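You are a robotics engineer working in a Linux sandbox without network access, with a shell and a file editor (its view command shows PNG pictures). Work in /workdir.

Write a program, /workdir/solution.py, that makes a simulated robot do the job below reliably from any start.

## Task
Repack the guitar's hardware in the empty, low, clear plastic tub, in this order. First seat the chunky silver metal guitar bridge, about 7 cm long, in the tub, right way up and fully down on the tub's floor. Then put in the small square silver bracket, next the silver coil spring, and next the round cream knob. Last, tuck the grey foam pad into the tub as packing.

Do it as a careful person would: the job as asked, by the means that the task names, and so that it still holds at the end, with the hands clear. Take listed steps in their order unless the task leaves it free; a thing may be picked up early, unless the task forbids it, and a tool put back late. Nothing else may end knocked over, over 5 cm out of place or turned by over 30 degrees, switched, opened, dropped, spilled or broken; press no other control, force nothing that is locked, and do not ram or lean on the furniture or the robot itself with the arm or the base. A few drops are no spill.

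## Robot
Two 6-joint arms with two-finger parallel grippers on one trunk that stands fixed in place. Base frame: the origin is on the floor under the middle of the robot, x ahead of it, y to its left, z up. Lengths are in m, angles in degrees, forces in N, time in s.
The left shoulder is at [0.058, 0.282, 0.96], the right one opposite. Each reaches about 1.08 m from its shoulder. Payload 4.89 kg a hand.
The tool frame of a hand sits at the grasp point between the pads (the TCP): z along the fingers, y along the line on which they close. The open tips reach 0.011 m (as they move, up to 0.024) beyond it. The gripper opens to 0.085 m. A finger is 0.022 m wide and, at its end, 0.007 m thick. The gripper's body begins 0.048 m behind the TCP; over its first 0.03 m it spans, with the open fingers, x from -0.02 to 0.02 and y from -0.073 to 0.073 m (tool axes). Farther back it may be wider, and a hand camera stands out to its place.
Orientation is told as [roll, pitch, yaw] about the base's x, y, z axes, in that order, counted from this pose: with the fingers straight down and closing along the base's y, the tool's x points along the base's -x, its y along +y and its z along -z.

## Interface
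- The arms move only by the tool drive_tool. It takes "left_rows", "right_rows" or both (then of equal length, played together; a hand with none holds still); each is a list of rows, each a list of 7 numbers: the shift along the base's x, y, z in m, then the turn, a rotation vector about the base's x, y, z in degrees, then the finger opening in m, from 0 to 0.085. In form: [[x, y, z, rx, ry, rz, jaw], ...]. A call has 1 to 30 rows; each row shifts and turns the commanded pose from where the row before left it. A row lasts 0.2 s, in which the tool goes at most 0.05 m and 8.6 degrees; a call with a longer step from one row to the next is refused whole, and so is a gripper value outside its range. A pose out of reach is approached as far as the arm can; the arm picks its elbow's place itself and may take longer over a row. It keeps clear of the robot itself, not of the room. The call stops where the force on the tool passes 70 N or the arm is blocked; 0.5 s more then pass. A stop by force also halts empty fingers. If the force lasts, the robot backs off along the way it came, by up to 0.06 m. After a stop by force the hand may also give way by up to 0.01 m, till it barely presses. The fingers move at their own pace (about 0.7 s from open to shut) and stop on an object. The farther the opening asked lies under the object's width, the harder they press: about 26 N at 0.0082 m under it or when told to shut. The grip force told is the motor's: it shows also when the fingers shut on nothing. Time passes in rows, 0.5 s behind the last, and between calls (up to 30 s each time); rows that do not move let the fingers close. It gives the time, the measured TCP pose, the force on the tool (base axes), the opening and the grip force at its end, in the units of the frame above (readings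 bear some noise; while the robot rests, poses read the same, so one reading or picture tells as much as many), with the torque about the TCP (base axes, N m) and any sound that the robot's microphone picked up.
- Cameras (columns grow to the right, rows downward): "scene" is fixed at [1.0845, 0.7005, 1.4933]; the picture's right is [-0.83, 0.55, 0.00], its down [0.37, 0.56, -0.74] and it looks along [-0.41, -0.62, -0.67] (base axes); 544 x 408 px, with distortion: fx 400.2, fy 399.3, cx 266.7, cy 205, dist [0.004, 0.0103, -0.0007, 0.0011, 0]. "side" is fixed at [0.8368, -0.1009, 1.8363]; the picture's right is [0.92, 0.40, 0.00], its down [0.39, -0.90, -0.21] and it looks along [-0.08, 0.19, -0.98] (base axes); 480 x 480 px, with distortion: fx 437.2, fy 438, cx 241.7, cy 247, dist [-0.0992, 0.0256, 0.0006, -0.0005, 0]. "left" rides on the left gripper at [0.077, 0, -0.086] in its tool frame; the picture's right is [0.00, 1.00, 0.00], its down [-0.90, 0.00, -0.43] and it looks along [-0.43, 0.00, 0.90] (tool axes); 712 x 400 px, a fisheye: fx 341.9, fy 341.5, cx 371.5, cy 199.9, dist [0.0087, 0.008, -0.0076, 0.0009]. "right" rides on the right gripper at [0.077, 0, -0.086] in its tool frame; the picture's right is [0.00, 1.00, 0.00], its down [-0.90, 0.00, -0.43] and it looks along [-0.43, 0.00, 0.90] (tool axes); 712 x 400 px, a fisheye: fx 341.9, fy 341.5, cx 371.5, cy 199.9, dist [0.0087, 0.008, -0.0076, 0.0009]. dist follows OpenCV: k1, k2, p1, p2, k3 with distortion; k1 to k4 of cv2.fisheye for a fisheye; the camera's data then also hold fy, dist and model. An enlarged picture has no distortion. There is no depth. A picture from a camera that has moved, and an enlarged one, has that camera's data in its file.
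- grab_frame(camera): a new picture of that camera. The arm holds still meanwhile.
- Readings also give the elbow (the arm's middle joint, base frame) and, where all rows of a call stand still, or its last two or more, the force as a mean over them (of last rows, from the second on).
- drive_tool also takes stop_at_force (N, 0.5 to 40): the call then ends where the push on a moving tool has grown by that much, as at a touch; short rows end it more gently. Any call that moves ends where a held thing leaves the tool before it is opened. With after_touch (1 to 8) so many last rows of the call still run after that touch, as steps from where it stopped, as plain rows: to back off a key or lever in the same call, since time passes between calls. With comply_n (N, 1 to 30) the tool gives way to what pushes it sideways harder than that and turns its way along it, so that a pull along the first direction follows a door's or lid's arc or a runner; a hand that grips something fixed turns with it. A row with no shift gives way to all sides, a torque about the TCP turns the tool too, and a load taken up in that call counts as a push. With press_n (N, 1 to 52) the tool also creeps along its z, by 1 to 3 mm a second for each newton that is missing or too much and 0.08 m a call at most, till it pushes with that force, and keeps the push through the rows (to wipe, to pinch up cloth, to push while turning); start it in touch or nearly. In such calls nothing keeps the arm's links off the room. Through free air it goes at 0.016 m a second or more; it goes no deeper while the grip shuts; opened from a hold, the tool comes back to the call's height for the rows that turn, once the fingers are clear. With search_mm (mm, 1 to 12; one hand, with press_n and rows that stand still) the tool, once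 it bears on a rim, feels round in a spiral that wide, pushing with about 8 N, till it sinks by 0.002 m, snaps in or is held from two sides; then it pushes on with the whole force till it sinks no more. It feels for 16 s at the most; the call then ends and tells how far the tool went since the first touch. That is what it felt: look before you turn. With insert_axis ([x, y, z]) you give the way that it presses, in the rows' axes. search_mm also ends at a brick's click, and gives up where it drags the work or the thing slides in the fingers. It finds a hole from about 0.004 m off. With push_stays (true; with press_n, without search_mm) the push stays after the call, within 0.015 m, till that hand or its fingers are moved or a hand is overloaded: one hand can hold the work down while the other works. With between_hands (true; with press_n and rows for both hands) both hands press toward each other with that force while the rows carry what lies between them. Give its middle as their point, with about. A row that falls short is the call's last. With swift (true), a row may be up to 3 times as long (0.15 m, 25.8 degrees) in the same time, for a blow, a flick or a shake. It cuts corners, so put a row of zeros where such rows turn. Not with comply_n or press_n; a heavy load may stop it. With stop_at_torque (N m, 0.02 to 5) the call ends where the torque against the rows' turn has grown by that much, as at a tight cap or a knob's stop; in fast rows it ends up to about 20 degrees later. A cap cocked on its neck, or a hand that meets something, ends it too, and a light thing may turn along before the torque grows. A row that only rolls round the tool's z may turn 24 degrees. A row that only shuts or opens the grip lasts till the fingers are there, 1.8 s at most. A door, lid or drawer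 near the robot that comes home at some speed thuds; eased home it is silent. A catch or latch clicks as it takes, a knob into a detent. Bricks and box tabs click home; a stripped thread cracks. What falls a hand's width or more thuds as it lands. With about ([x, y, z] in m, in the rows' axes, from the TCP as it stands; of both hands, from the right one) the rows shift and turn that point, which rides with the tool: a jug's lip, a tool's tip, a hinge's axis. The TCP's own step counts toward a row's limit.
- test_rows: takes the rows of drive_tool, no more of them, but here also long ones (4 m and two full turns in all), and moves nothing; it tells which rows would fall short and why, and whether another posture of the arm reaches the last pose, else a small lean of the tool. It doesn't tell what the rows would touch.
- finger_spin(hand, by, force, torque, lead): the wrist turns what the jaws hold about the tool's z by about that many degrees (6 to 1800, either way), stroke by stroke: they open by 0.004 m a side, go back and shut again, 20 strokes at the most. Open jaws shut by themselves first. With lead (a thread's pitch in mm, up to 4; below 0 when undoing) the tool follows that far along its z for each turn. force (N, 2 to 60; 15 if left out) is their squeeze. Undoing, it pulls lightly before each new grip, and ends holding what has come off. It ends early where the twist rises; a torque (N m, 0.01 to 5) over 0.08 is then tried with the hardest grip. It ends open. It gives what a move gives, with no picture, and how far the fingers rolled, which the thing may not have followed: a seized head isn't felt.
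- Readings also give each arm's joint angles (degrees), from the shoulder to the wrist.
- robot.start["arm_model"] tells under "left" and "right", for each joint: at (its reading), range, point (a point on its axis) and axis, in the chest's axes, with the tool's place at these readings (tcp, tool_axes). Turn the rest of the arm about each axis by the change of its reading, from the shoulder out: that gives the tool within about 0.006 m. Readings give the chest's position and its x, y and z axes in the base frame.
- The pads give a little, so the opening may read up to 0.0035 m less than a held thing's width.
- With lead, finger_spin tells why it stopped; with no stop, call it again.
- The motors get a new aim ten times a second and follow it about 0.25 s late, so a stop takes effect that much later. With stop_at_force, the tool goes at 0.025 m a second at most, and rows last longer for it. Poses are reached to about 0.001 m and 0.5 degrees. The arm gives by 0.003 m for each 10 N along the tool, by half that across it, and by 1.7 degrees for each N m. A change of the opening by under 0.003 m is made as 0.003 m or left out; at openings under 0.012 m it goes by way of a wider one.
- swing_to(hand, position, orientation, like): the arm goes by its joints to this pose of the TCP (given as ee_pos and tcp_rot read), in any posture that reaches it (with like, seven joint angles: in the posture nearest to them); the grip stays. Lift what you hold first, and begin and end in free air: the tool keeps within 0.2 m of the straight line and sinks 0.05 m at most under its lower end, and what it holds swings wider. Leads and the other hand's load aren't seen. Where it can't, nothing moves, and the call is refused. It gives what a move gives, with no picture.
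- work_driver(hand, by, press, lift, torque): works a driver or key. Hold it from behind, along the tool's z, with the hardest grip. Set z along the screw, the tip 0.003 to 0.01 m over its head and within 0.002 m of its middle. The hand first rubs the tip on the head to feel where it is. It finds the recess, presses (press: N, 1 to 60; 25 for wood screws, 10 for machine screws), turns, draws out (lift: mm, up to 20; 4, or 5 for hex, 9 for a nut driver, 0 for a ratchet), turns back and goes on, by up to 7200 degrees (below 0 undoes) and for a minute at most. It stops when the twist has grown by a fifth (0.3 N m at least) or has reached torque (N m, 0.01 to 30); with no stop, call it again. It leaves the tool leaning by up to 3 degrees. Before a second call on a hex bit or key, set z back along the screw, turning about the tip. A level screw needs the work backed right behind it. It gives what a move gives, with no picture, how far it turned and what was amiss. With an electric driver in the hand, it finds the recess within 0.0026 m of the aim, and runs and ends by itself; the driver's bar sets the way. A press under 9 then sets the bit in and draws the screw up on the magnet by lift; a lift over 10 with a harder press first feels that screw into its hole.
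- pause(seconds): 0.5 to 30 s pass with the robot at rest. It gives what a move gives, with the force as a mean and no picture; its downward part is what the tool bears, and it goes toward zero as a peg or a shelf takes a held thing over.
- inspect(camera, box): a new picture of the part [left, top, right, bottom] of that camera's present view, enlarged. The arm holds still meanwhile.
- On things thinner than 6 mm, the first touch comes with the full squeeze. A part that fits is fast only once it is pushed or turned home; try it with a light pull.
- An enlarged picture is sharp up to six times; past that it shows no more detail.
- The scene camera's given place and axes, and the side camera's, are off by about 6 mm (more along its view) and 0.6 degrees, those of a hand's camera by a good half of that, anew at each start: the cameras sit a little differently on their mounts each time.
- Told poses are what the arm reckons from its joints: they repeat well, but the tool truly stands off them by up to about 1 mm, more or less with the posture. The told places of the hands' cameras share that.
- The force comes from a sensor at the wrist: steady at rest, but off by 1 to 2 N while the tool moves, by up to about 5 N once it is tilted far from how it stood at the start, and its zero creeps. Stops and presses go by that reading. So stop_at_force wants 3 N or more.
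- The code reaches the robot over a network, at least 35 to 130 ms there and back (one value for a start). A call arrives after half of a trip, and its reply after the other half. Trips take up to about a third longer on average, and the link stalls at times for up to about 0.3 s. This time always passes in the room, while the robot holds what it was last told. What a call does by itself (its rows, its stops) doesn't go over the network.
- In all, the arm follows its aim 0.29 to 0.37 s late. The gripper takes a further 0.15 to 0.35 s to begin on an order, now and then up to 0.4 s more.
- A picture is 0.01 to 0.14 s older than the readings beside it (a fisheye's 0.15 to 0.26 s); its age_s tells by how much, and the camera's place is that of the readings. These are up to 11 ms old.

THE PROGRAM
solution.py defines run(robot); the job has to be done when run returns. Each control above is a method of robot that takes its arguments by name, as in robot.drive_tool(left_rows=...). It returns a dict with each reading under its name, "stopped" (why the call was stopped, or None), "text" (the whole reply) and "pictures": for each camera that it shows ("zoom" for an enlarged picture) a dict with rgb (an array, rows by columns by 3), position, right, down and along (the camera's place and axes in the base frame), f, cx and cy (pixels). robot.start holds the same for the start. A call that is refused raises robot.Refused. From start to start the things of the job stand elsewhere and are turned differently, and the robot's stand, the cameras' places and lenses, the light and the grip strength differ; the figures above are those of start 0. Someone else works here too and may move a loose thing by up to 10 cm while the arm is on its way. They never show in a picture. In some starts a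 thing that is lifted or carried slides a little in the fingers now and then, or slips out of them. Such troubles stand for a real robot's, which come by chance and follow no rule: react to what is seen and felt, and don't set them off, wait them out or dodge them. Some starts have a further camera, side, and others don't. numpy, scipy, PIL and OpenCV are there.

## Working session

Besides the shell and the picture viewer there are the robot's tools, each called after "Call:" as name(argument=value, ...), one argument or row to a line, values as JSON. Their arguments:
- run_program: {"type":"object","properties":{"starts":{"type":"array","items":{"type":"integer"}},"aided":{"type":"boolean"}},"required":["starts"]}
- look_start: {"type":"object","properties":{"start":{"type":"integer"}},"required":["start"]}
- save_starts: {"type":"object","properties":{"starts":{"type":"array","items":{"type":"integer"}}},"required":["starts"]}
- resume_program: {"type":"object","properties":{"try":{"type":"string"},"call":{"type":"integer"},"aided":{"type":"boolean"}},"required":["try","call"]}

Start 0 reads:
time: 0.0
left_ee_pos: [0.524, 0.2767, 1.1096]
left_tcp_rot: [0.0, 0.0, 0.0]
left_contact_force: [0.0, 0.0, 0.0]
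left_torque: [0.0, 0.0, 0.0]
left_grip_width: 0.0851
left_finger_force: 0.1
left_joint angles: [1.1, -3.2, 0.0, 98.1, 94.9, 90.0, 1.1]
left_elbow: [0.0362, 0.4129, 1.3841]
right_ee_pos: [0.5209, -0.2076, 1.097]
right_tcp_rot: [0.0, 0.0, -0.1]
right_contact_force: [0.0, 0.0, 0.0]
right_torque: [0.0, 0.0, 0.0]
right_grip_width: 0.0851
right_finger_force: 0.0
right_joint angles: [9.4, 0.0, 0.0, 96.8, 96.8, 90.0, 9.5]
right_elbow: [0.059, -0.413, 1.385]
chest position: [0.0001, -0.0001, 0.9601]
chest axes: [[1.0, -0.0002, 0.0], [0.0002, 1.0, 0.0], [0.0, 0.0, 1.0]]
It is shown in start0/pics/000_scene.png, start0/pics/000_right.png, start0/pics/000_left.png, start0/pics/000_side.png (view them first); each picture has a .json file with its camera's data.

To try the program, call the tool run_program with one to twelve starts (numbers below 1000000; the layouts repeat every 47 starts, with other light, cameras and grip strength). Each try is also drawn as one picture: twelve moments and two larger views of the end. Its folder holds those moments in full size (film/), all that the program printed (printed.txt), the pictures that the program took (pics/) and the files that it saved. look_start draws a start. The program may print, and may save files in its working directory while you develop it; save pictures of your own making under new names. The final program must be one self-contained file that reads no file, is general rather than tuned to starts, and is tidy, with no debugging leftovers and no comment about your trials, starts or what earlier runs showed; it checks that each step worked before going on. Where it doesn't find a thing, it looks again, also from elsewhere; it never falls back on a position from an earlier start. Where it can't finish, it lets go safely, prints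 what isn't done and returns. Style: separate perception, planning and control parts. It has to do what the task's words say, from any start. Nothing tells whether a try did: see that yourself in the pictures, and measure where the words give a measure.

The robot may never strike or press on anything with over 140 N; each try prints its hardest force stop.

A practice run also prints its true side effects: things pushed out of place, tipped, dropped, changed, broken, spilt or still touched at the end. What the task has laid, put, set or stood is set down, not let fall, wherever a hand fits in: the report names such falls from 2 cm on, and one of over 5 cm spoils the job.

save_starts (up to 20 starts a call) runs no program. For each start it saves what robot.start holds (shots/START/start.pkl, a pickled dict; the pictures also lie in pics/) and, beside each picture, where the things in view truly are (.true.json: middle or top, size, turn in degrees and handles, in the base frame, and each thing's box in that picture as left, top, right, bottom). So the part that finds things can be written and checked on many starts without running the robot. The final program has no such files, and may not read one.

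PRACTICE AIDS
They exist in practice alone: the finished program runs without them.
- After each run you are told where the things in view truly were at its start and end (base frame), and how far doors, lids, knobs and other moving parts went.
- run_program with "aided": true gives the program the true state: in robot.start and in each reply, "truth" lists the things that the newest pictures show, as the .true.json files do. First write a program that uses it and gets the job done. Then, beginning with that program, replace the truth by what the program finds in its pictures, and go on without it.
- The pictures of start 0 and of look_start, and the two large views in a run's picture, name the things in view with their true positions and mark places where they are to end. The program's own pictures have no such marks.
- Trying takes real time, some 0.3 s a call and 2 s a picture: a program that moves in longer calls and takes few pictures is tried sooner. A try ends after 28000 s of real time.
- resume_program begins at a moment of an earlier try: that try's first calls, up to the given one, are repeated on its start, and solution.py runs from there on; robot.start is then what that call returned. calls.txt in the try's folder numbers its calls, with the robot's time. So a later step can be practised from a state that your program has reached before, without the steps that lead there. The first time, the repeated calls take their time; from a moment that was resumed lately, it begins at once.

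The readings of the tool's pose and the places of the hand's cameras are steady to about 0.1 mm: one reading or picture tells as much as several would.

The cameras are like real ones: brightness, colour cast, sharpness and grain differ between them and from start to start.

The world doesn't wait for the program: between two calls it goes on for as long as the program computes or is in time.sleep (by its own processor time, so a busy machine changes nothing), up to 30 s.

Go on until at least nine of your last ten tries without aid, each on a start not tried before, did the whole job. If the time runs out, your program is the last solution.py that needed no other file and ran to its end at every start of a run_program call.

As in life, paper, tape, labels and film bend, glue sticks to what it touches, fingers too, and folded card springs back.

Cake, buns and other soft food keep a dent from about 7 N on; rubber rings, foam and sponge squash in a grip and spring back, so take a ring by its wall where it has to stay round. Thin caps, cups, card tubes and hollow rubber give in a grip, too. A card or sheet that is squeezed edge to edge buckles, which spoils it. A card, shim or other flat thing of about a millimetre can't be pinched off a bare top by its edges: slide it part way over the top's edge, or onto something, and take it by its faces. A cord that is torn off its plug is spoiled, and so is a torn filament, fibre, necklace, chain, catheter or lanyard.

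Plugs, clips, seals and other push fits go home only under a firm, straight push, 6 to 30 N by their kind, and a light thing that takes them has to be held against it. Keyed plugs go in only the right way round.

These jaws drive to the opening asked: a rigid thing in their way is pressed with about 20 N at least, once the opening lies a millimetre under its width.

```bash
cd /workdir; ls -laR . | head -50; for f in start0/pics/*.json; do echo $f; cat $f; echo; done; nproc; free -g; python3 -V; pip list 2>/dev/null
```

```text
.:
total 16
drwxr-xr-x  4 agent agent 4096 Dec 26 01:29 .
drwxr-xr-x 22 root  root  4096 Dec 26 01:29 ..
drwxr-xr-x  2 agent agent 4096 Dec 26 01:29 pics
drwxr-xr-x  3 agent agent 4096 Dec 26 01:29 start0

./pics:
total 8
drwxr-xr-x 2 agent agent 4096 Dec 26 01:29 .
drwxr-xr-x 4 agent agent 4096 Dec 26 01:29 ..

./start0:
total 12
drwxr-xr-x 3 agent agent 4096 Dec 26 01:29 .
drwxr-xr-x 4 agent agent 4096 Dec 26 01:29 ..
drwxr-xr-x 2 agent agent 4096 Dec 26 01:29 pics

./start0/pics:
total 1340
drwxr-xr-x 2 agent agent   4096 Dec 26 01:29 .
drwxr-xr-x 3 agent agent   4096 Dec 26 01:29 ..
-rw-r--r-- 1 agent agent    265 Jan  1  1970 000_left.json
-rw-r--r-- 1 agent agent 406029 Jan  1  1970 000_left.png
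-rw-r--r-- 1 agent agent    270 Jan  1  1970 000_right.json
-rw-r--r-- 1 agent agent 334214 Jan  1  1970 000_right.png
-rw-r--r-- 1 agent agent    273 Jan  1  1970 000_scene.json
-rw-r--r-- 1 agent agent 271767 Jan  1  1970 000_scene.png
-rw-r--r-- 1 agent agent    274 Jan  1  1970 000_side.json
-rw-r--r-- 1 agent agent 327527 Jan  1  1970 000_side.png
start0/pics/000_left.json
{"position": [0.447, 0.2778, 1.1957], "right": [0.0, 1.0, 0.0009], "down": [0.9017, -0.0004, 0.4324], "along": [0.4324, 0.0008, -0.9017], "f": 341.9, "cx": 371.5, "cy": 199.9, "fy": 341.5, "dist": [0.0087, 0.008, -0.0076, 0.0009], "model": "fisheye", "age_s": 0.24}
start0/pics/000_right.json
{"position": [0.4441, -0.2071, 1.1831], "right": [0.001, 1.0, 0.0025], "down": [0.9016, -0.0021, 0.4325], "along": [0.4325, 0.0018, -0.9016], "f": 341.9, "cx": 371.5, "cy": 199.9, "fy": 341.5, "dist": [0.0087, 0.008, -0.0076, 0.0009], "model": "fisheye", "age_s": 0.171}
start0/pics/000_scene.json
{"position": [1.0845, 0.7005, 1.4933], "right": [-0.8349, 0.5505, 0.0], "down": [0.371, 0.5627, -0.7387], "along": [-0.4066, -0.6167, -0.674], "f": 400.2, "cx": 266.7, "cy": 205.0, "fy": 399.3, "dist": [0.004, 0.0103, -0.0007, 0.0011, 0], "model": "radial", "age_s": 0.037}
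start0/pics/000_side.json
{"position": [0.8368, -0.1009, 1.8363], "right": [0.9185, 0.3954, 0.0], "down": [0.3868, -0.8984, -0.208], "along": [-0.0822, 0.191, -0.9781], "f": 437.2, "cx": 241.7, "cy": 247.0, "fy": 438.0, "dist": [-0.0992, 0.0256, 0.0006, -0.0005, 0], "model": "radial", "age_s": 0.03}
2
               total        used        free      shared  buff/cache   available
Mem:               3           0           3           0           0           3
Swap:              0           0           0
Python 3.13.15
```

View /workdir/start0/pics/000_scene.png

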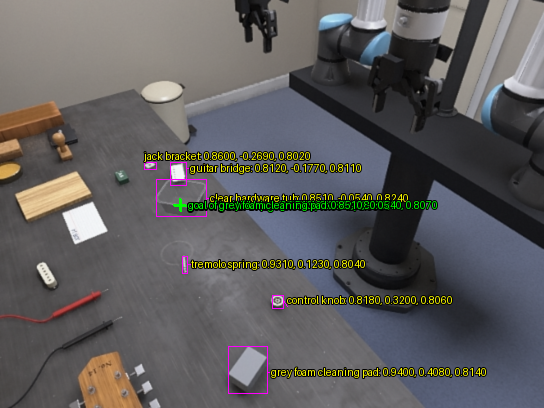

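View /workdir/start0/pics/000_side.png

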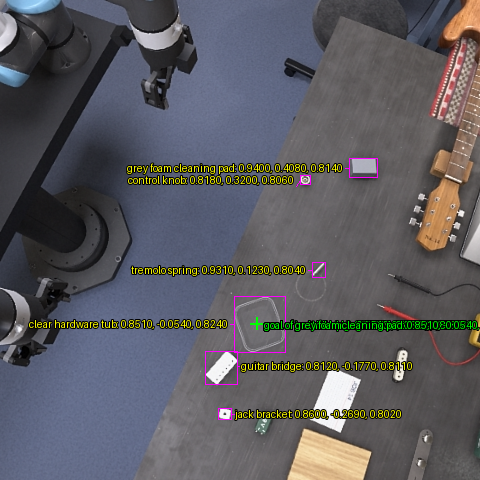

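View /workdir/start0/pics/000_left.png

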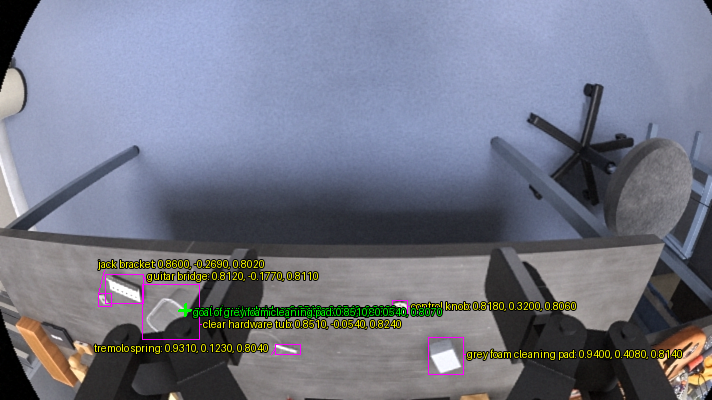

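View /workdir/start0/pics/000_right.png

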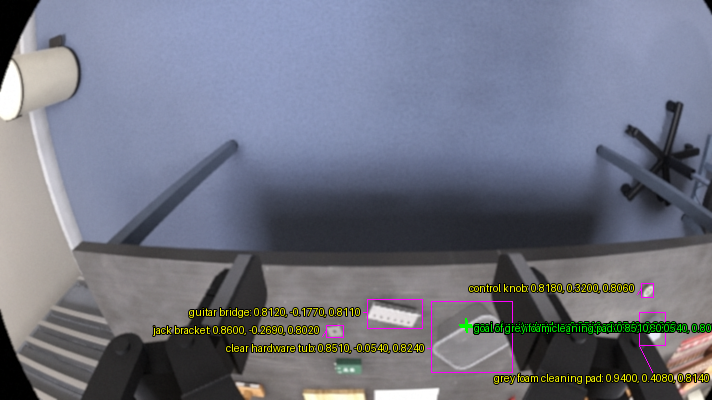

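Call:
save_starts(
  starts=[0,1,2,3,4,5,6,7,8,9,10,11,12,13,14,15,16,17,18,19],
)

```text
shots/0: start.pkl, pics/000_scene.true.json, pics/000_right.true.json, pics/000_left.true.json, pics/000_side.true.json
shots/1: start.pkl, pics/000_scene.true.json, pics/000_right.true.json, pics/000_left.true.json, pics/000_side.true.json
shots/2: start.pkl, pics/000_scene.true.json, pics/000_right.true.json, pics/000_left.true.json, pics/000_side.true.json
shots/3: start.pkl, pics/000_scene.true.json, pics/000_right.true.json, pics/000_left.true.json, pics/000_side.true.json
shots/4: start.pkl, pics/000_scene.true.json, pics/000_right.true.json, pics/000_left.true.json, pics/000_side.true.json
shots/5: start.pkl, pics/000_scene.true.json, pics/000_right.true.json, pics/000_left.true.json, pics/000_side.true.json
shots/6: start.pkl, pics/000_scene.true.json, pics/000_right.true.json, pics/000_left.true.json, pics/000_side.true.json
shots/7: start.pkl, pics/000_scene.true.json, pics/000_right.true.json, pics/000_left.true.json, pics/000_side.true.json
shots/8: start.pkl, pics/000_scene.true.json, pics/000_right.true.json, pics/000_left.true.json, pics/000_side.true.json
shots/9: start.pkl, pics/000_scene.true.json, pics/000_right.true.json, pics/000_left.true.json, pics/000_side.true.json
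shots/10: start.pkl, pics/000_scene.true.json, pics/000_right.true.json, pics/000_left.true.json, pics/000_side.true.json
shots/11: start.pkl, pics/000_scene.true.json, pics/000_right.true.json, pics/000_left.true.json, pics/000_side.true.json
shots/12: start.pkl, pics/000_scene.true.json, pics/000_right.true.json, pics/000_left.true.json, pics/000_side.true.json
shots/13: start.pkl, pics/000_scene.true.json, pics/000_right.true.json, pics/000_left.true.json, pics/000_side.true.json
shots/14: start.pkl, pics/000_scene.true.json, pics/000_right.true.json, pics/000_left.true.json, pics/000_side.true.json
shots/15: start.pkl, pics/000_scene.true.json, pics/000_right.true.json, pics/000_left.true.json, pics/000_side.true.json
shots/16: start.pkl, pics/000_scene.true.json, pics/000_right.true.json, pics/000_left.true.json, pics/000_side.true.json
shots/17: start.pkl, pics/000_scene.true.json, pics/000_right.true.json, pics/000_left.true.json, pics/000_side.true.json
shots/18: start.pkl, pics/000_scene.true.json, pics/000_right.true.json, pics/000_left.true.json, pics/000_side.true.json
shots/19: start.pkl, pics/000_scene.true.json, pics/000_right.true.json, pics/000_left.true.json, pics/000_side.true.json
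```

```bash
cd /workdir; python3 -c "
import numpy, scipy, cv2, PIL
print(numpy.__version__, scipy.__version__, cv2.__version__, PIL.__version__)
import importlib
for m in ['sklearn','torch','matplotlib','skimage','numba','jax','mujoco']:
    try:
        importlib.import_module(m); print(m,'ok')
    except Exception as e: print(m,'no')
"; which gcc g++ cc clang; ls -R shots | head -30
```

```text
2.3.5 1.16.1 4.12.0 12.3.0
sklearn no
torch no
matplotlib no
skimage no
numba no
jax no
mujoco ok
shots:
0
1
10
11
12
13
14
15
16
17
18
19
2
3
4
5
6
7
8
9

shots/0:
pics
start.pkl

shots/0/pics:
000_left.json
000_left.png
000_left.true.jsonwhich: no gcc in (/usr/local/sbin:/usr/local/bin:/usr/sbin:/usr/bin:/sbin:/bin)
which: no g++ in (/usr/local/sbin:/usr/local/bin:/usr/sbin:/usr/bin:/sbin:/bin)
which: no cc in (/usr/local/sbin:/usr/local/bin:/usr/sbin:/usr/bin:/sbin:/bin)
which: no clang in (/usr/local/sbin:/usr/local/bin:/usr/sbin:/usr/bin:/sbin:/bin)
```

```bash
cd /workdir; cat shots/0/pics/000_scene.true.json; echo; python3 -c "
import pickle
d=pickle.load(open('shots/0/start.pkl','rb'))
for k,v in d.items():
    if k=='pictures':
        for c,p in v.items(): print(c,{a:(b if a!='rgb' else b.shape) for a,b in p.items()})
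    else: print(k,v)
"
```

```text
{"time_s": 0.0, "things": [{"name": "guitar bridge", "centre": [0.812, -0.177, 0.811], "size": [0.072, 0.034, 0.022], "yaw": 72.0, "tilt": 0, "foot_top_z": [0.8, 0.821], "box": [170, 162, 186, 185]}, {"name": "clear hardware tub", "top": [0.851, -0.054, 0.803], "size": [0.07, 0.056], "yaw": -44.0}, {"name": "jack bracket", "centre": [0.86, -0.269, 0.802], "size": [0.024, 0.021, 0.004], "yaw": 10.0, "tilt": 0, "foot_top_z": [0.8, 0.803], "box": [144, 162, 156, 169]}, {"name": "clear hardware tub", "centre": [0.851, -0.054, 0.824], "size": [0.102, 0.088, 0.048], "yaw": -48.0, "tilt": 0, "foot_top_z": [0.8, 0.848], "box": [156, 179, 206, 216]}, {"name": "tremolo spring", "centre": [0.931, 0.123, 0.804], "size": [0.04, 0.008, 0.008], "yaw": 69.0, "tilt": 0, "foot_top_z": [0.8, 0.808], "box": [182, 256, 187, 273]}, {"name": "control knob", "centre": [0.818, 0.32, 0.806], "size": [0.024, 0.023, 0.012], "yaw": -96.0, "tilt": 0, "foot_top_z": [0.8, 0.812], "box": [272, 295, 283, 308]}, {"name": "grey foam cleaning pad", "centre": [0.94, 0.408, 0.814], "corners": [[0.973, 0.403, 0.818], [0.959, 0.435, 0.818], [0.907, 0.413, 0.818], [0.922, 0.38, 0.818]], "top_z": 0.828, "box": [228, 346, 267, 393]}]}
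stopped None
text time: 0.0
left_ee_pos: [0.524, 0.2767, 1.1096]
left_tcp_rot: [0.0, 0.0, 0.0]
left_contact_force: [0.0, 0.0, 0.0]
left_torque: [0.0, 0.0, 0.0]
left_grip_width: 0.0851
left_finger_force: 0.1
left_joint angles: [1.1, -3.2, 0.0, 98.1, 94.9, 90.0, 1.1]
left_elbow: [0.0362, 0.4129, 1.3841]
right_ee_pos: [0.5209, -0.2076, 1.097]
right_tcp_rot: [0.0, 0.0, -0.1]
right_contact_force: [0.0, 0.0, 0.0]
right_torque: [0.0, 0.0, 0.0]
right_grip_width: 0.0851
right_finger_force: 0.0
right_joint angles: [9.4, 0.0, 0.0, 96.8, 96.8, 90.0, 9.5]
right_elbow: [0.059, -0.413, 1.385]
chest position: [0.0001, -0.0001, 0.9601]
chest axes: [[1.0, -0.0002, 0.0], [0.0002, 1.0, 0.0], [0.0, 0.0, 1.0]]
time 0.0
left_ee_pos [0.524, 0.2767, 1.1096]
left_tcp_rot [0.0, 0.0, 0.0]
left_contact_force [0.0, 0.0, 0.0]
left_torque [0.0, 0.0, 0.0]
left_grip_width 0.0851
left_finger_force 0.1
left_joint angles [1.1, -3.2, 0.0, 98.1, 94.9, 90.0, 1.1]
left_elbow [0.0362, 0.4129, 1.3841]
right_ee_pos [0.5209, -0.2076, 1.097]
right_tcp_rot [0.0, 0.0, -0.1]
right_contact_force [0.0, 0.0, 0.0]
right_torque [0.0, 0.0, 0.0]
right_grip_width 0.0851
right_finger_force 0.0
right_joint angles [9.4, 0.0, 0.0, 96.8, 96.8, 90.0, 9.5]
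right_elbow [0.059, -0.413, 1.385]
chest position [0.0001, -0.0001, 0.9601]
chest axes [[1.0, -0.0002, 0.0], [0.0002, 1.0, 0.0], [0.0, 0.0, 1.0]]
scene {'position': array([1.0845, 0.7005, 1.4933]), 'right': array([-0.8349,  0.5505,  0.    ]), 'down': array([ 0.371 ,  0.5627, -0.7387]), 'along': array([-0.4066, -0.6167, -0.674 ]), 'f': 400.2, 'cx': 266.7, 'cy': 205.0, 'fy': 399.3, 'dist': array([ 0.004 ,  0.0103, -0.0007,  0.0011,  0.    ]), 'model': 'radial', 'age_s': 0.037, 'rgb': (408, 544, 3)}
right {'position': array([ 0.4441, -0.2071,  1.1831]), 'right': array([0.001 , 1.    , 0.0025]), 'down': array([ 0.9016, -0.0021,  0.4325]), 'along': array([ 0.4325,  0.0018, -0.9016]), 'f': 341.9, 'cx': 371.5, 'cy': 199.9, 'fy': 341.5, 'dist': array([ 0.0087,  0.008 , -0.0076,  0.0009]), 'model': 'fisheye', 'age_s': 0.171, 'rgb': (400, 712, 3)}
left {'position': array([0.447 , 0.2778, 1.1957]), 'right': array([0.e+00, 1.e+00, 9.e-04]), 'down': array([ 9.017e-01, -4.000e-04,  4.324e-01]), 'along': array([ 4.324e-01,  8.000e-04, -9.017e-01]), 'f': 341.9, 'cx': 371.5, 'cy': 199.9, 'fy': 341.5, 'dist': array([ 0.0087,  0.008 , -0.0076,  0.0009]), 'model': 'fisheye', 'age_s': 0.24, 'rgb': (400, 712, 3)}
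side {'position': array([ 0.8368, -0.1009,  1.8363]), 'right': array([0.9185, 0.3954, 0.    ]), 'down': array([ 0.3868, -0.8984, -0.208 ]), 'along': array([-0.0822,  0.191 , -0.9781]), 'f': 437.2, 'cx': 241.7, 'cy': 247.0, 'fy': 438.0, 'dist': array([-0.0992,  0.0256,  0.0006, -0.0005,  0.    ]), 'model': 'radial', 'age_s': 0.03, 'rgb': (480, 480, 3)}
arm_model {'left': {'at': [1.1, -3.25, 0.0, 98.06, 94.85, 89.96, 1.11], 'range': [[-170.0, 170.0], [-95.0, 112.0], [0.0, 0.0], [2.0, 164.0], [-66.0, 273.0], [-170.0, 170.0], [-175.0, 175.0]], 'point': [[0.06, 0.42, 0.0], [0.0574, 0.282, 0.0], [0.0574, 0.282, 0.0], [0.0358, 0.4135, 0.4243], [0.4263, 0.406, 0.3914], [0.4239, 0.279, 0.3914], [0.5239, 0.277, 0.2915]], 'axis': [[0.0, 0.0, -1.0], [0.0192, 0.9998, 0.0], [0.0, 0.0, 0.0], [0.0192, 0.9998, 0.0], [-0.0192, -0.9998, 0.0], [0.9998, -0.0192, 0.0007], [-0.0006, 0.0008, 1.0]], 'slides': [False, False, False, False, False, False, False], 'tcp': [0.524, 0.2769, 0.1495], 'tool_axes': [[-1.0, -0.0001, -0.0006], [-0.0001, 1.0, -0.0008], [0.0006, -0.0008, -1.0]]}, 'right': {'at': [9.43, 0.0, 0.0, 96.78, 96.81, 89.96, 9.48], 'range': [[-170.0, 170.0], [-95.0, 112.0], [0.0, 0.0], [2.0, 164.0], [-66.0, 273.0], [-170.0, 170.0], [-175.0, 175.0]], 'point': [[0.06, -0.42, 0.0], [0.0374, -0.2839, 0.0], [0.0374, -0.2839, 0.0], [0.0588, -0.4131, 0.425], [0.4428, -0.3493, 0.3788], [0.422, -0.2241, 0.3788], [0.5207, -0.2076, 0.2788]], 'axis': [[0.0, 0.0, 1.0], [-0.1638, 0.9865, 0.0], [0.0, 0.0, 0.0], [-0.1638, 0.9865, 0.0], [0.1638, -0.9865, 0.0], [-0.9865, -0.1638, -0.0007], [0.0006, 0.0008, -1.0]], 'slides': [False, False, False, False, False, False, False], 'tcp': [0.5208, -0.2075, 0.1368], 'tool_axes': [[-1.0, 0.0009, -0.0006], [0.0009, 1.0, 0.0008], [0.0006, 0.0008, -1.0]]}}
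```

Call:
save_starts(
  starts=[20,21,22,23,24,25,26,27,28,29,30,31,32,33,34,35,36,37,38,39],
)

```text
shots/20: start.pkl, pics/000_scene.true.json, pics/000_right.true.json, pics/000_left.true.json, pics/000_side.true.json
shots/21: start.pkl, pics/000_scene.true.json, pics/000_right.true.json, pics/000_left.true.json, pics/000_side.true.json
shots/22: start.pkl, pics/000_scene.true.json, pics/000_right.true.json, pics/000_left.true.json, pics/000_side.true.json
shots/23: start.pkl, pics/000_scene.true.json, pics/000_right.true.json, pics/000_left.true.json, pics/000_side.true.json
shots/24: start.pkl, pics/000_scene.true.json, pics/000_right.true.json, pics/000_left.true.json, pics/000_side.true.json
shots/25: start.pkl, pics/000_scene.true.json, pics/000_right.true.json, pics/000_left.true.json, pics/000_side.true.json
shots/26: start.pkl, pics/000_scene.true.json, pics/000_right.true.json, pics/000_left.true.json, pics/000_side.true.json
shots/27: start.pkl, pics/000_scene.true.json, pics/000_right.true.json, pics/000_left.true.json, pics/000_side.true.json
shots/28: start.pkl, pics/000_scene.true.json, pics/000_right.true.json, pics/000_left.true.json, pics/000_side.true.json
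shots/29: start.pkl, pics/000_scene.true.json, pics/000_right.true.json, pics/000_left.true.json, pics/000_side.true.json
shots/30: start.pkl, pics/000_scene.true.json, pics/000_right.true.json, pics/000_left.true.json, pics/000_side.true.json
shots/31: start.pkl, pics/000_scene.true.json, pics/000_right.true.json, pics/000_left.true.json, pics/000_side.true.json
shots/32: start.pkl, pics/000_scene.true.json, pics/000_right.true.json, pics/000_left.true.json, pics/000_side.true.json
shots/33: start.pkl, pics/000_scene.true.json, pics/000_right.true.json, pics/000_left.true.json, pics/000_side.true.json
shots/34: start.pkl, pics/000_scene.true.json, pics/000_right.true.json, pics/000_left.true.json, pics/000_side.true.json
shots/35: start.pkl, pics/000_scene.true.json, pics/000_right.true.json, pics/000_left.true.json, pics/000_side.true.json
shots/36: start.pkl, pics/000_scene.true.json, pics/000_right.true.json, pics/000_left.true.json, pics/000_side.true.json
shots/37: start.pkl, pics/000_scene.true.json, pics/000_right.true.json, pics/000_left.true.json, pics/000_side.true.json
shots/38: start.pkl, pics/000_scene.true.json, pics/000_right.true.json, pics/000_left.true.json, pics/000_side.true.json
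shots/39: start.pkl, pics/000_scene.true.json, pics/000_right.true.json, pics/000_left.true.json, pics/000_side.true.json
```

```bash
cd /workdir; cat > tools_summary.py <<'E'
import json,glob,pickle,sys,os
for s in sorted(int(x) for x in os.listdir('shots')):
    th={}
    for f in glob.glob(f'shots/{s}/pics/*.true.json'):
        for t in json.load(open(f))['things']:
            th[t['name']+('_top' if 'top' in t else '')]=t
    d=pickle.load(open(f'shots/{s}/start.pkl','rb'))
    print(s,list(d['pictures']),d['left_ee_pos'],d['right_ee_pos'], d['pictures']['scene']['position'])
    for k in sorted(th):
        t=th[k]; print('    ',k,{a:b for a,b in t.items() if a not in('name','box')})
E
python3 tools_summary.py | head -100
```

```text
0 ['scene', 'right', 'left', 'side'] [0.524, 0.2767, 1.1096] [0.5209, -0.2076, 1.097] [1.0845 0.7005 1.4933]
     clear hardware tub {'centre': [0.851, -0.054, 0.824], 'size': [0.102, 0.088, 0.048], 'yaw': -48.0, 'tilt': 0, 'foot_top_z': [0.8, 0.848]}
     clear hardware tub_top {'top': [0.851, -0.054, 0.803], 'size': [0.07, 0.056], 'yaw': -44.0}
     control knob {'centre': [0.818, 0.32, 0.806], 'size': [0.024, 0.023, 0.012], 'yaw': -96.0, 'tilt': 0, 'foot_top_z': [0.8, 0.812]}
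     grey foam cleaning pad {'centre': [0.94, 0.408, 0.814], 'corners': [[0.973, 0.403, 0.818], [0.959, 0.435, 0.818], [0.907, 0.413, 0.818], [0.922, 0.38, 0.818]], 'top_z': 0.828}
     guitar bridge {'centre': [0.812, -0.177, 0.811], 'size': [0.072, 0.034, 0.022], 'yaw': 72.0, 'tilt': 0, 'foot_top_z': [0.8, 0.821]}
     jack bracket {'centre': [0.86, -0.269, 0.802], 'size': [0.024, 0.021, 0.004], 'yaw': 10.0, 'tilt': 0, 'foot_top_z': [0.8, 0.803]}
     tremolo spring {'centre': [0.931, 0.123, 0.804], 'size': [0.04, 0.008, 0.008], 'yaw': 69.0, 'tilt': 0, 'foot_top_z': [0.8, 0.808]}
1 ['scene', 'right', 'left', 'side'] [0.4631, 0.1005, 1.1626] [0.6252, -0.3879, 1.1493] [ 1.0066 -0.7905  1.4287]
     clear hardware tub {'centre': [0.913, -0.239, 0.824], 'size': [0.102, 0.088, 0.048], 'yaw': -1.0, 'tilt': 0, 'foot_top_z': [0.8, 0.848]}
     clear hardware tub_top {'top': [0.913, -0.239, 0.803], 'size': [0.07, 0.056], 'yaw': 3.0}
     control knob {'centre': [1.018, -0.207, 0.806], 'size': [0.024, 0.023, 0.012], 'yaw': -134.0, 'tilt': 0, 'foot_top_z': [0.8, 0.812]}
     grey foam cleaning pad {'centre': [0.912, 0.129, 0.814], 'corners': [[0.944, 0.139, 0.818], [0.889, 0.153, 0.818], [0.88, 0.119, 0.818], [0.935, 0.105, 0.818]], 'top_z': 0.828}
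     guitar bridge {'centre': [0.894, -0.383, 0.811], 'size': [0.072, 0.034, 0.022], 'yaw': -132.0, 'tilt': 0, 'foot_top_z': [0.8, 0.821]}
     jack bracket {'centre': [0.821, -0.398, 0.802], 'size': [0.024, 0.021, 0.004], 'yaw': 12.0, 'tilt': 0, 'foot_top_z': [0.8, 0.803]}
     tremolo spring {'centre': [1.025, -0.287, 0.804], 'size': [0.04, 0.008, 0.008], 'yaw': -124.0, 'tilt': 0, 'foot_top_z': [0.8, 0.808]}
2 ['scene', 'right', 'left', 'side'] [0.484, 0.283, 1.159] [0.4139, -0.5509, 1.1653] [ 1.5077 -0.1012  1.7136]
     clear hardware tub {'centre': [0.94, 0.162, 0.824], 'size': [0.102, 0.088, 0.048], 'yaw': 178.0, 'tilt': 0, 'foot_top_z': [0.8, 0.848]}
     clear hardware tub_top {'top': [0.94, 0.162, 0.803], 'size': [0.07, 0.056], 'yaw': -178.0}
     control knob {'centre': [0.953, 0.399, 0.806], 'size': [0.024, 0.023, 0.012], 'yaw': 173.0, 'tilt': 0, 'foot_top_z': [0.8, 0.812]}
     grey foam cleaning pad {'centre': [0.93, 0.337, 0.814], 'corners': [[0.963, 0.339, 0.818], [0.914, 0.366, 0.818], [0.897, 0.335, 0.818], [0.946, 0.308, 0.818]], 'top_z': 0.828}
     guitar bridge {'centre': [1.034, -0.05, 0.811], 'size': [0.072, 0.034, 0.022], 'yaw': 138.0, 'tilt': 0, 'foot_top_z': [0.8, 0.821]}
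     jack bracket {'centre': [0.794, 0.032, 0.802], 'size': [0.024, 0.021, 0.004], 'yaw': 15.0, 'tilt': 0, 'foot_top_z': [0.8, 0.803]}
     tremolo spring {'centre': [0.958, 0.246, 0.804], 'size': [0.04, 0.008, 0.008], 'yaw': 42.0, 'tilt': 0, 'foot_top_z': [0.8, 0.808]}
3 ['scene', 'right', 'left', 'side'] [0.54, 0.1503, 1.0854] [0.3864, -0.6534, 1.0651] [ 1.1448 -0.753   1.6422]
     clear hardware tub {'centre': [0.899, -0.209, 0.824], 'size': [0.102, 0.088, 0.048], 'yaw': 31.0, 'tilt': 0, 'foot_top_z': [0.8, 0.848]}
     clear hardware tub_top {'top': [0.899, -0.209, 0.803], 'size': [0.07, 0.056], 'yaw': 35.0}
     control knob {'centre': [0.935, 0.052, 0.806], 'size': [0.024, 0.023, 0.012], 'yaw': 38.0, 'tilt': 0, 'foot_top_z': [0.8, 0.812]}
     grey foam cleaning pad {'centre': [0.89, 0.132, 0.814], 'corners': [[0.914, 0.155, 0.818], [0.88, 0.163, 0.818], [0.866, 0.109, 0.818], [0.9, 0.1, 0.818]], 'top_z': 0.828}
     guitar bridge {'centre': [0.944, -0.426, 0.811], 'size': [0.072, 0.034, 0.022], 'yaw': 83.0, 'tilt': 0, 'foot_top_z': [0.8, 0.821]}
     jack bracket {'centre': [0.806, -0.086, 0.802], 'size': [0.024, 0.021, 0.004], 'yaw': -78.0, 'tilt': 0, 'foot_top_z': [0.8, 0.803]}
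     tremolo spring {'centre': [0.954, -0.008, 0.804], 'size': [0.04, 0.008, 0.008], 'yaw': 99.0, 'tilt': 0, 'foot_top_z': [0.8, 0.808]}
4 ['scene', 'right', 'left', 'side'] [0.4702, 0.063, 1.1605] [0.4696, -0.306, 1.1393] [1.1809 0.3499 1.4739]
     clear hardware tub {'centre': [0.905, -0.166, 0.824], 'size': [0.102, 0.088, 0.048], 'yaw': -136.0, 'tilt': 0, 'foot_top_z': [0.8, 0.848]}
     clear hardware tub_top {'top': [0.905, -0.166, 0.803], 'size': [0.07, 0.056], 'yaw': -132.0}
     control knob {'centre': [0.989, 0.01, 0.806], 'size': [0.024, 0.023, 0.012], 'yaw': 155.0, 'tilt': 0, 'foot_top_z': [0.8, 0.812]}
     grey foam cleaning pad {'centre': [0.839, -0.02, 0.814], 'corners': [[0.867, -0.003, 0.818], [0.836, 0.013, 0.818], [0.811, -0.037, 0.818], [0.842, -0.053, 0.818]], 'top_z': 0.828}
     guitar bridge {'centre': [0.914, -0.287, 0.811], 'size': [0.072, 0.034, 0.022], 'yaw': -19.0, 'tilt': 0, 'foot_top_z': [0.8, 0.821]}
     jack bracket {'centre': [0.827, -0.393, 0.802], 'size': [0.024, 0.021, 0.004], 'yaw': 172.0, 'tilt': 0, 'foot_top_z': [0.8, 0.803]}
     tremolo spring {'centre': [0.947, -0.053, 0.804], 'size': [0.04, 0.008, 0.008], 'yaw': -66.0, 'tilt': 0, 'foot_top_z': [0.8, 0.808]}
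5 ['scene', 'right', 'left', 'side'] [0.5439, 0.1374, 1.1287] [0.5941, -0.463, 1.0976] [ 1.1287 -0.7523  1.4493]
     clear hardware tub {'centre': [0.84, -0.24, 0.824], 'size': [0.102, 0.088, 0.048], 'yaw': -80.0, 'tilt': 0, 'foot_top_z': [0.8, 0.848]}
     clear hardware tub_top {'top': [0.84, -0.24, 0.803], 'size': [0.07, 0.056], 'yaw': -76.0}
     control knob {'centre': [1.016, -0.046, 0.806], 'size': [0.024, 0.023, 0.012], 'yaw': 139.0, 'tilt': 0, 'foot_top_z': [0.8, 0.812]}
     grey foam cleaning pad {'centre': [0.833, 0.166, 0.814], 'corners': [[0.861, 0.148, 0.818], [0.837, 0.199, 0.818], [0.805, 0.184, 0.818], [0.829, 0.133, 0.818]], 'top_z': 0.828}
     guitar bridge {'centre': [0.942, -0.378, 0.811], 'size': [0.072, 0.034, 0.022], 'yaw': -145.0, 'tilt': 0, 'foot_top_z': [0.8, 0.821]}
     jack bracket {'centre': [1.011, -0.289, 0.802], 'size': [0.024, 0.021, 0.004], 'yaw': -19.0, 'tilt': 0, 'foot_top_z': [0.8, 0.803]}
     nine volt battery {'centre': [0.915, -0.469, 0.808], 'size': [0.048, 0.026, 0.017], 'yaw': -90.0, 'tilt': 0, 'foot_top_z': [0.8, 0.817]}
     tremolo spring {'centre': [0.958, -0.262, 0.804], 'size': [0.04, 0.008, 0.008], 'yaw': 163.0, 'tilt': 0, 'foot_top_z': [0.8, 0.808]}
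6 ['scene', 'right', 'left', 'side'] [0.5376, 0.2953, 1.1185] [0.6032, -0.2046, 1.0642] [ 0.7376 -0.5955  1.3875]
     clear hardware tub {'centre': [0.978, 0.107, 0.824], 'size': [0.102, 0.088, 0.048], 'yaw': 104.0, 'tilt': 0, 'foot_top_z': [0.8, 0.848]}
     clear hardware tub_top {'top': [0.978, 0.107, 0.803], 'size': [0.07, 0.056], 'yaw': 108.0}
     control knob {'centre': [0.801, 0.083, 0.806], 'size': [0.024, 0.023, 0.012], 'yaw': 82.0, 'tilt': 0, 'foot_top_z': [0.8, 0.812]}
     grey foam cleaning pad {'centre': [0.87, 0.451, 0.814], 'corners': [[0.903, 0.456, 0.818], [0.879, 0.483, 0.818], [0.837, 0.445, 0.818], [0.861, 0.419, 0.818]], 'top_z': 0.828}
     guitar bridge {'centre': [0.764, 0.007, 0.811], 'size': [0.072, 0.034, 0.022], 'yaw': 96.0, 'tilt': 0, 'foot_top_z': [0.8, 0.821]}
     jack bracket {'centre': [0.835, -0.018, 0.802], 'size': [0.024, 0.021, 0.004], 'yaw': -147.0, 'tilt': 0, 'foot_top_z': [0.8, 0.803]}
     nine volt battery {'centre': [0.865, -0.217, 0.808], 'size': [0.048, 0.026, 0.017], 'yaw': -90.0, 'tilt': 0, 'foot_top_z': [0.8, 0.817]}
     tremolo spring {'centre': [0.827, 0.265, 0.804], 'size': [0.04, 0.008, 0.008], 'yaw': 66.0, 'tilt': 0, 'foot_top_z': [0.8, 0.808]}
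7 ['scene', 'right', 'left', 'side'] [0.5382, 0.1558, 1.0595] [0.5904, -0.2507, 1.0886] [ 1.3036 -0.3124  1.4769]
     clear hardware tub {'centre': [0.922, -0.089, 0.824], 'size': [0.102, 0.088, 0.048], 'yaw': 174.0, 'tilt': 0, 'foot_top_z': [0.8, 0.848]}
     clear hardware tub_top {'top': [0.922, -0.089, 0.803], 'size': [0.07, 0.056], 'yaw': 178.0}
     control knob {'centre': [0.801, 0.221, 0.806], 'size': [0.024, 0.023, 0.012], 'yaw': -70.0, 'tilt': 0, 'foot_top_z': [0.8, 0.812]}
     grey foam cleaning pad {'centre': [0.824, 0.0, 0.814], 'corners': [[0.854, 0.013, 0.818], [0.799, 0.021, 0.818], [0.794, -0.014, 0.818], [0.849, -0.022, 0.818]], 'top_z': 0.828}
     guitar bridge {'centre': [0.846, -0.27, 0.811], 'size': [0.072, 0.034, 0.022], 'yaw': 0.0, 'tilt': 0, 'foot_top_z': [0.8, 0.821]}
     jack bracket {'centre': [0.917, 0.004, 0.802], 'size': [0.024, 0.021, 0.004], 'yaw': 6.0, 'tilt': 0, 'foot_top_z': [0.8, 0.803]}
     nine volt battery {'centre': [0.915, -0.342, 0.808], 'size': [0.048, 0.026, 0.017], 'yaw': -90.0, 'tilt': 0, 'foot_top_z': [0.8, 0.817]}
     tremolo spring {'centre': [1.005, -0.112, 0.804], 'size': [0.04, 0.008, 0.008], 'yaw': -82.0, 'tilt': 0, 'foot_top_z': [0.8, 0.808]}
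8 ['scene', 'right', 'left', 'side'] [0.6439, 0.2606, 1.111] [0.606, -0.3191, 1.1065] [ 1.2066 -0.2021  1.6628]
     clear hardware tub {'centre': [0.92, -0.084, 0.824], 'size': [0.102, 0.088, 0.048], 'yaw': 90.0, 'tilt': 0, 'foot_top_z': [0.8, 0.848]}
     clear hardware tub_top {'top': [0.92, -0.084, 0.803], 'size': [0.07, 0.056], 'yaw': 94.0}
     control knob {'centre': [0.802, 0.282, 0.806], 'size': [0.024, 0.023, 0.012], 'yaw': 17.0, 'tilt': 0, 'foot_top_z': [0.8, 0.812]}
     grey foam cleaning pad {'centre': [0.906, 0.327, 0.814], 'corners': [[0.937, 0.339, 0.818], [0.882, 0.35, 0.818], [0.875, 0.315, 0.818], [0.93, 0.304, 0.818]], 'top_z': 0.828}
     guitar bridge {'centre': [0.863, -0.274, 0.811], 'size': [0.072, 0.034, 0.022], 'yaw': -79.0, 'tilt': 0, 'foot_top_z': [0.8, 0.821]}
     jack bracket {'centre': [0.768, -0.323, 0.802], 'size': [0.024, 0.021, 0.004], 'yaw': 96.0, 'tilt': 0, 'foot_top_z': [0.8, 0.803]}
     nine volt battery {'centre': [0.881, -0.352, 0.808], 'size': [0.048, 0.026, 0.017], 'yaw': -90.0, 'tilt': 0, 'foot_top_z': [0.8, 0.817]}
     tremolo spring {'centre': [0.745, 0.151, 0.804], 'size': [0.04, 0.008, 0.008], 'yaw': 118.0, 'tilt': 0, 'foot_top_z': [0.8, 0.808]}
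9 ['scene', 'right', 'left', 'side'] [0.5468, 0.1236, 1.1251] [0.5363, -0.2888, 1.1418] [1.2796 0.0613 1.6494]
     clear hardware tub {'centre': [0.758, -0.145, 0.824], 'size': [0.102, 0.088, 0.048], 'yaw': -24.0, 'tilt': 0, 'foot_top_z': [0.8, 0.848]}
     clear hardware tub_top {'top': [0.758, -0.145, 0.803], 'size': [0.07, 0.056], 'yaw': -20.0}
     control knob {'centre': [0.738, -0.256, 0.806], 'size': [0.024, 0.023, 0.012], 'yaw': 130.0, 'tilt': 0, 'foot_top_z': [0.8, 0.812]}
     grey foam cleaning pad {'centre': [0.769, 0.22, 0.814], 'corners': [[0.795, 0.241, 0.818], [0.762, 0.252, 0.818], [0.743, 0.199, 0.818], [0.776, 0.187, 0.818]], 'top_z': 0.828}
     guitar bridge {'centre': [0.946, -0.229, 0.811], 'size': [0.072, 0.034, 0.022], 'yaw': 138.0, 'tilt': 0, 'foot_top_z': [0.8, 0.821]}
     jack bracket {'centre': [0.819, -0.404, 0.802], 'size': [0.024, 0.021, 0.004], 'yaw': 103.0, 'tilt': 0, 'foot_top_z': [0.8, 0.803]}
     tremolo spring {'centre': [0.774, 0.117, 0.804], 'size': [0.04, 0.008, 0.008], 'yaw': -105.0, 'tilt': 0, 'foot_top_z': [0.8, 0.808]}
10 ['scene', 'right', 'left', 'side'] [0.5353, 0.1669, 1.1015] [0.5933, -0.2605, 1.0715] [ 1.0775 -0.5732  1.4613]
     clear hardware tub {'centre': [0.786, -0.11, 0.824], 'size': [0.102, 0.088, 0.048], 'yaw': -21.0, 'tilt': 0, 'foot_top_z': [0.8, 0.848]}
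     clear hardware tub_top {'top': [0.786, -0.11, 0.803], 'size': [0.07, 0.056], 'yaw': -17.0}
     control knob {'centre': [0.828, 0.104, 0.806], 'size': [0.024, 0.023, 0.012], 'yaw': 178.0, 'tilt': 0, 'foot_top_z': [0.8, 0.812]}
     grey foam cleaning pad {'centre': [0.836, 0.196, 0.814], 'corners': [[0.869, 0.198, 0.818], [0.82, 0.225, 0.818], [0.803, 0.194, 0.818], [0.852, 0.167, 0.818]], 'top_z': 0.828}
     guitar bridge {'centre': [0.805, -0.238, 0.811], 'size': [0.072, 0.034, 0.022], 'yaw': 138.0, 'tilt': 0, 'foot_top_z': [0.8, 0.821]}
     jack bracket {'centre': [0.7, -0.336, 0.802], 'size': [0.024, 0.021, 0.004], 'yaw': 75.0, 'tilt': 0, 'foot_top_z': [0.8, 0.803]}
     nine volt battery {'centre': [0.875, -0.352, 0.808], 'size': [0.048, 0.026, 0.017], 'yaw': -90.0, 'tilt': 0, 'foot_top_z': [0.8, 0.817]}
     tremolo spring {'centre': [0.807, 0.059, 0.804], 'size': [0.04, 0.008, 0.008], 'yaw': -91.0, 'tilt': 0, 'foot_top_z': [0.8, 0.808]}
11 ['scene', 'right', 'left', 'side'] [0.5094, 0.2328, 1.0937] [0.6926, -0.3627, 1.0631] [1.4914 0.5497 1.7038]
     clear hardware tub {'centre': [0.948, -0.154, 0.824], 'size': [0.102, 0.088, 0.048], 'yaw': 136.0, 'tilt': 0, 'foot_top_z': [0.8, 0.848]}
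     clear hardware tub_top {'top': [0.948, -0.154, 0.803], 'size': [0.07, 0.056], 'yaw': 140.0}
     control knob {'centre': [0.888, -0.248, 0.806], 'size': [0.024, 0.023, 0.012], 'yaw': -87.0, 'tilt': 0, 'foot_top_z': [0.8, 0.812]}
     grey foam cleaning pad {'centre': [0.876, 0.248, 0.814], 'corners': [[0.905, 0.264, 0.818], [0.849, 0.267, 0.818], [0.847, 0.231, 0.818], [0.903, 0.229, 0.818]], 'top_z': 0.828}
     guitar bridge {'centre': [0.802, -0.179, 0.811], 'size': [0.072, 0.034, 0.022], 'yaw': 53.0, 'tilt': 0, 'foot_top_z': [0.8, 0.821]}
     jack bracket {'centre': [0.769, -0.001, 0.802], 'size': [0.024, 0.021, 0.004], 'yaw': -2.0, 'tilt': 0, 'foot_top_z': [0.8, 0.803]}Traceback (most recent call last):
  File "/workdir/tools_summary.py", line 10, in <module>
    t=th[k]; print('    ',k,{a:b for a,b in t.items() if a not in('name','box')})
             ~~~~~^^^^^^^^^^^^^^^^^^^^^^^^^^^^^^^^^^^^^^^^^^^^^^^^^^^^^^^^^^^^^^^
BrokenPipeError: [Errno 32] Broken pipe
```

Call:
save_starts(
  starts=[40,41,42,43,44,45,46,47,48,49,50,51,52,53,54,55,56,57,58,59],
)

```text
shots/40: start.pkl, pics/000_scene.true.json, pics/000_right.true.json, pics/000_left.true.json, pics/000_side.true.json
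shots/41: start.pkl, pics/000_scene.true.json, pics/000_right.true.json, pics/000_left.true.json, pics/000_side.true.json
shots/42: start.pkl, pics/000_scene.true.json, pics/000_right.true.json, pics/000_left.true.json, pics/000_side.true.json
shots/43: start.pkl, pics/000_scene.true.json, pics/000_right.true.json, pics/000_left.true.json, pics/000_side.true.json
shots/44: start.pkl, pics/000_scene.true.json, pics/000_right.true.json, pics/000_left.true.json, pics/000_side.true.json
shots/45: start.pkl, pics/000_scene.true.json, pics/000_right.true.json, pics/000_left.true.json, pics/000_side.true.json
shots/46: start.pkl, pics/000_scene.true.json, pics/000_right.true.json, pics/000_left.true.json, pics/000_side.true.json
shots/47: start.pkl, pics/000_scene.true.json, pics/000_right.true.json, pics/000_left.true.json, pics/000_side.true.json
shots/48: start.pkl, pics/000_scene.true.json, pics/000_right.true.json, pics/000_left.true.json, pics/000_side.true.json
shots/49: start.pkl, pics/000_scene.true.json, pics/000_right.true.json, pics/000_left.true.json, pics/000_side.true.json
shots/50: start.pkl, pics/000_scene.true.json, pics/000_right.true.json, pics/000_left.true.json, pics/000_side.true.json
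shots/51: start.pkl, pics/000_scene.true.json, pics/000_right.true.json, pics/000_left.true.json, pics/000_side.true.json
shots/52: start.pkl, pics/000_scene.true.json, pics/000_right.true.json, pics/000_left.true.json, pics/000_side.true.json
shots/53: start.pkl, pics/000_scene.true.json, pics/000_right.true.json, pics/000_left.true.json, pics/000_side.true.json
shots/54: start.pkl, pics/000_scene.true.json, pics/000_right.true.json, pics/000_left.true.json, pics/000_side.true.json
shots/55: start.pkl, pics/000_scene.true.json, pics/000_right.true.json, pics/000_left.true.json, pics/000_side.true.json
shots/56: start.pkl, pics/000_scene.true.json, pics/000_right.true.json, pics/000_left.true.json, pics/000_side.true.json
shots/57: start.pkl, pics/000_scene.true.json, pics/000_right.true.json, pics/000_left.true.json, pics/000_side.true.json
shots/58: start.pkl, pics/000_scene.true.json, pics/000_right.true.json, pics/000_left.true.json, pics/000_side.true.json
shots/59: start.pkl, pics/000_scene.true.json, pics/000_right.true.json, pics/000_left.true.json, pics/000_side.true.json
```

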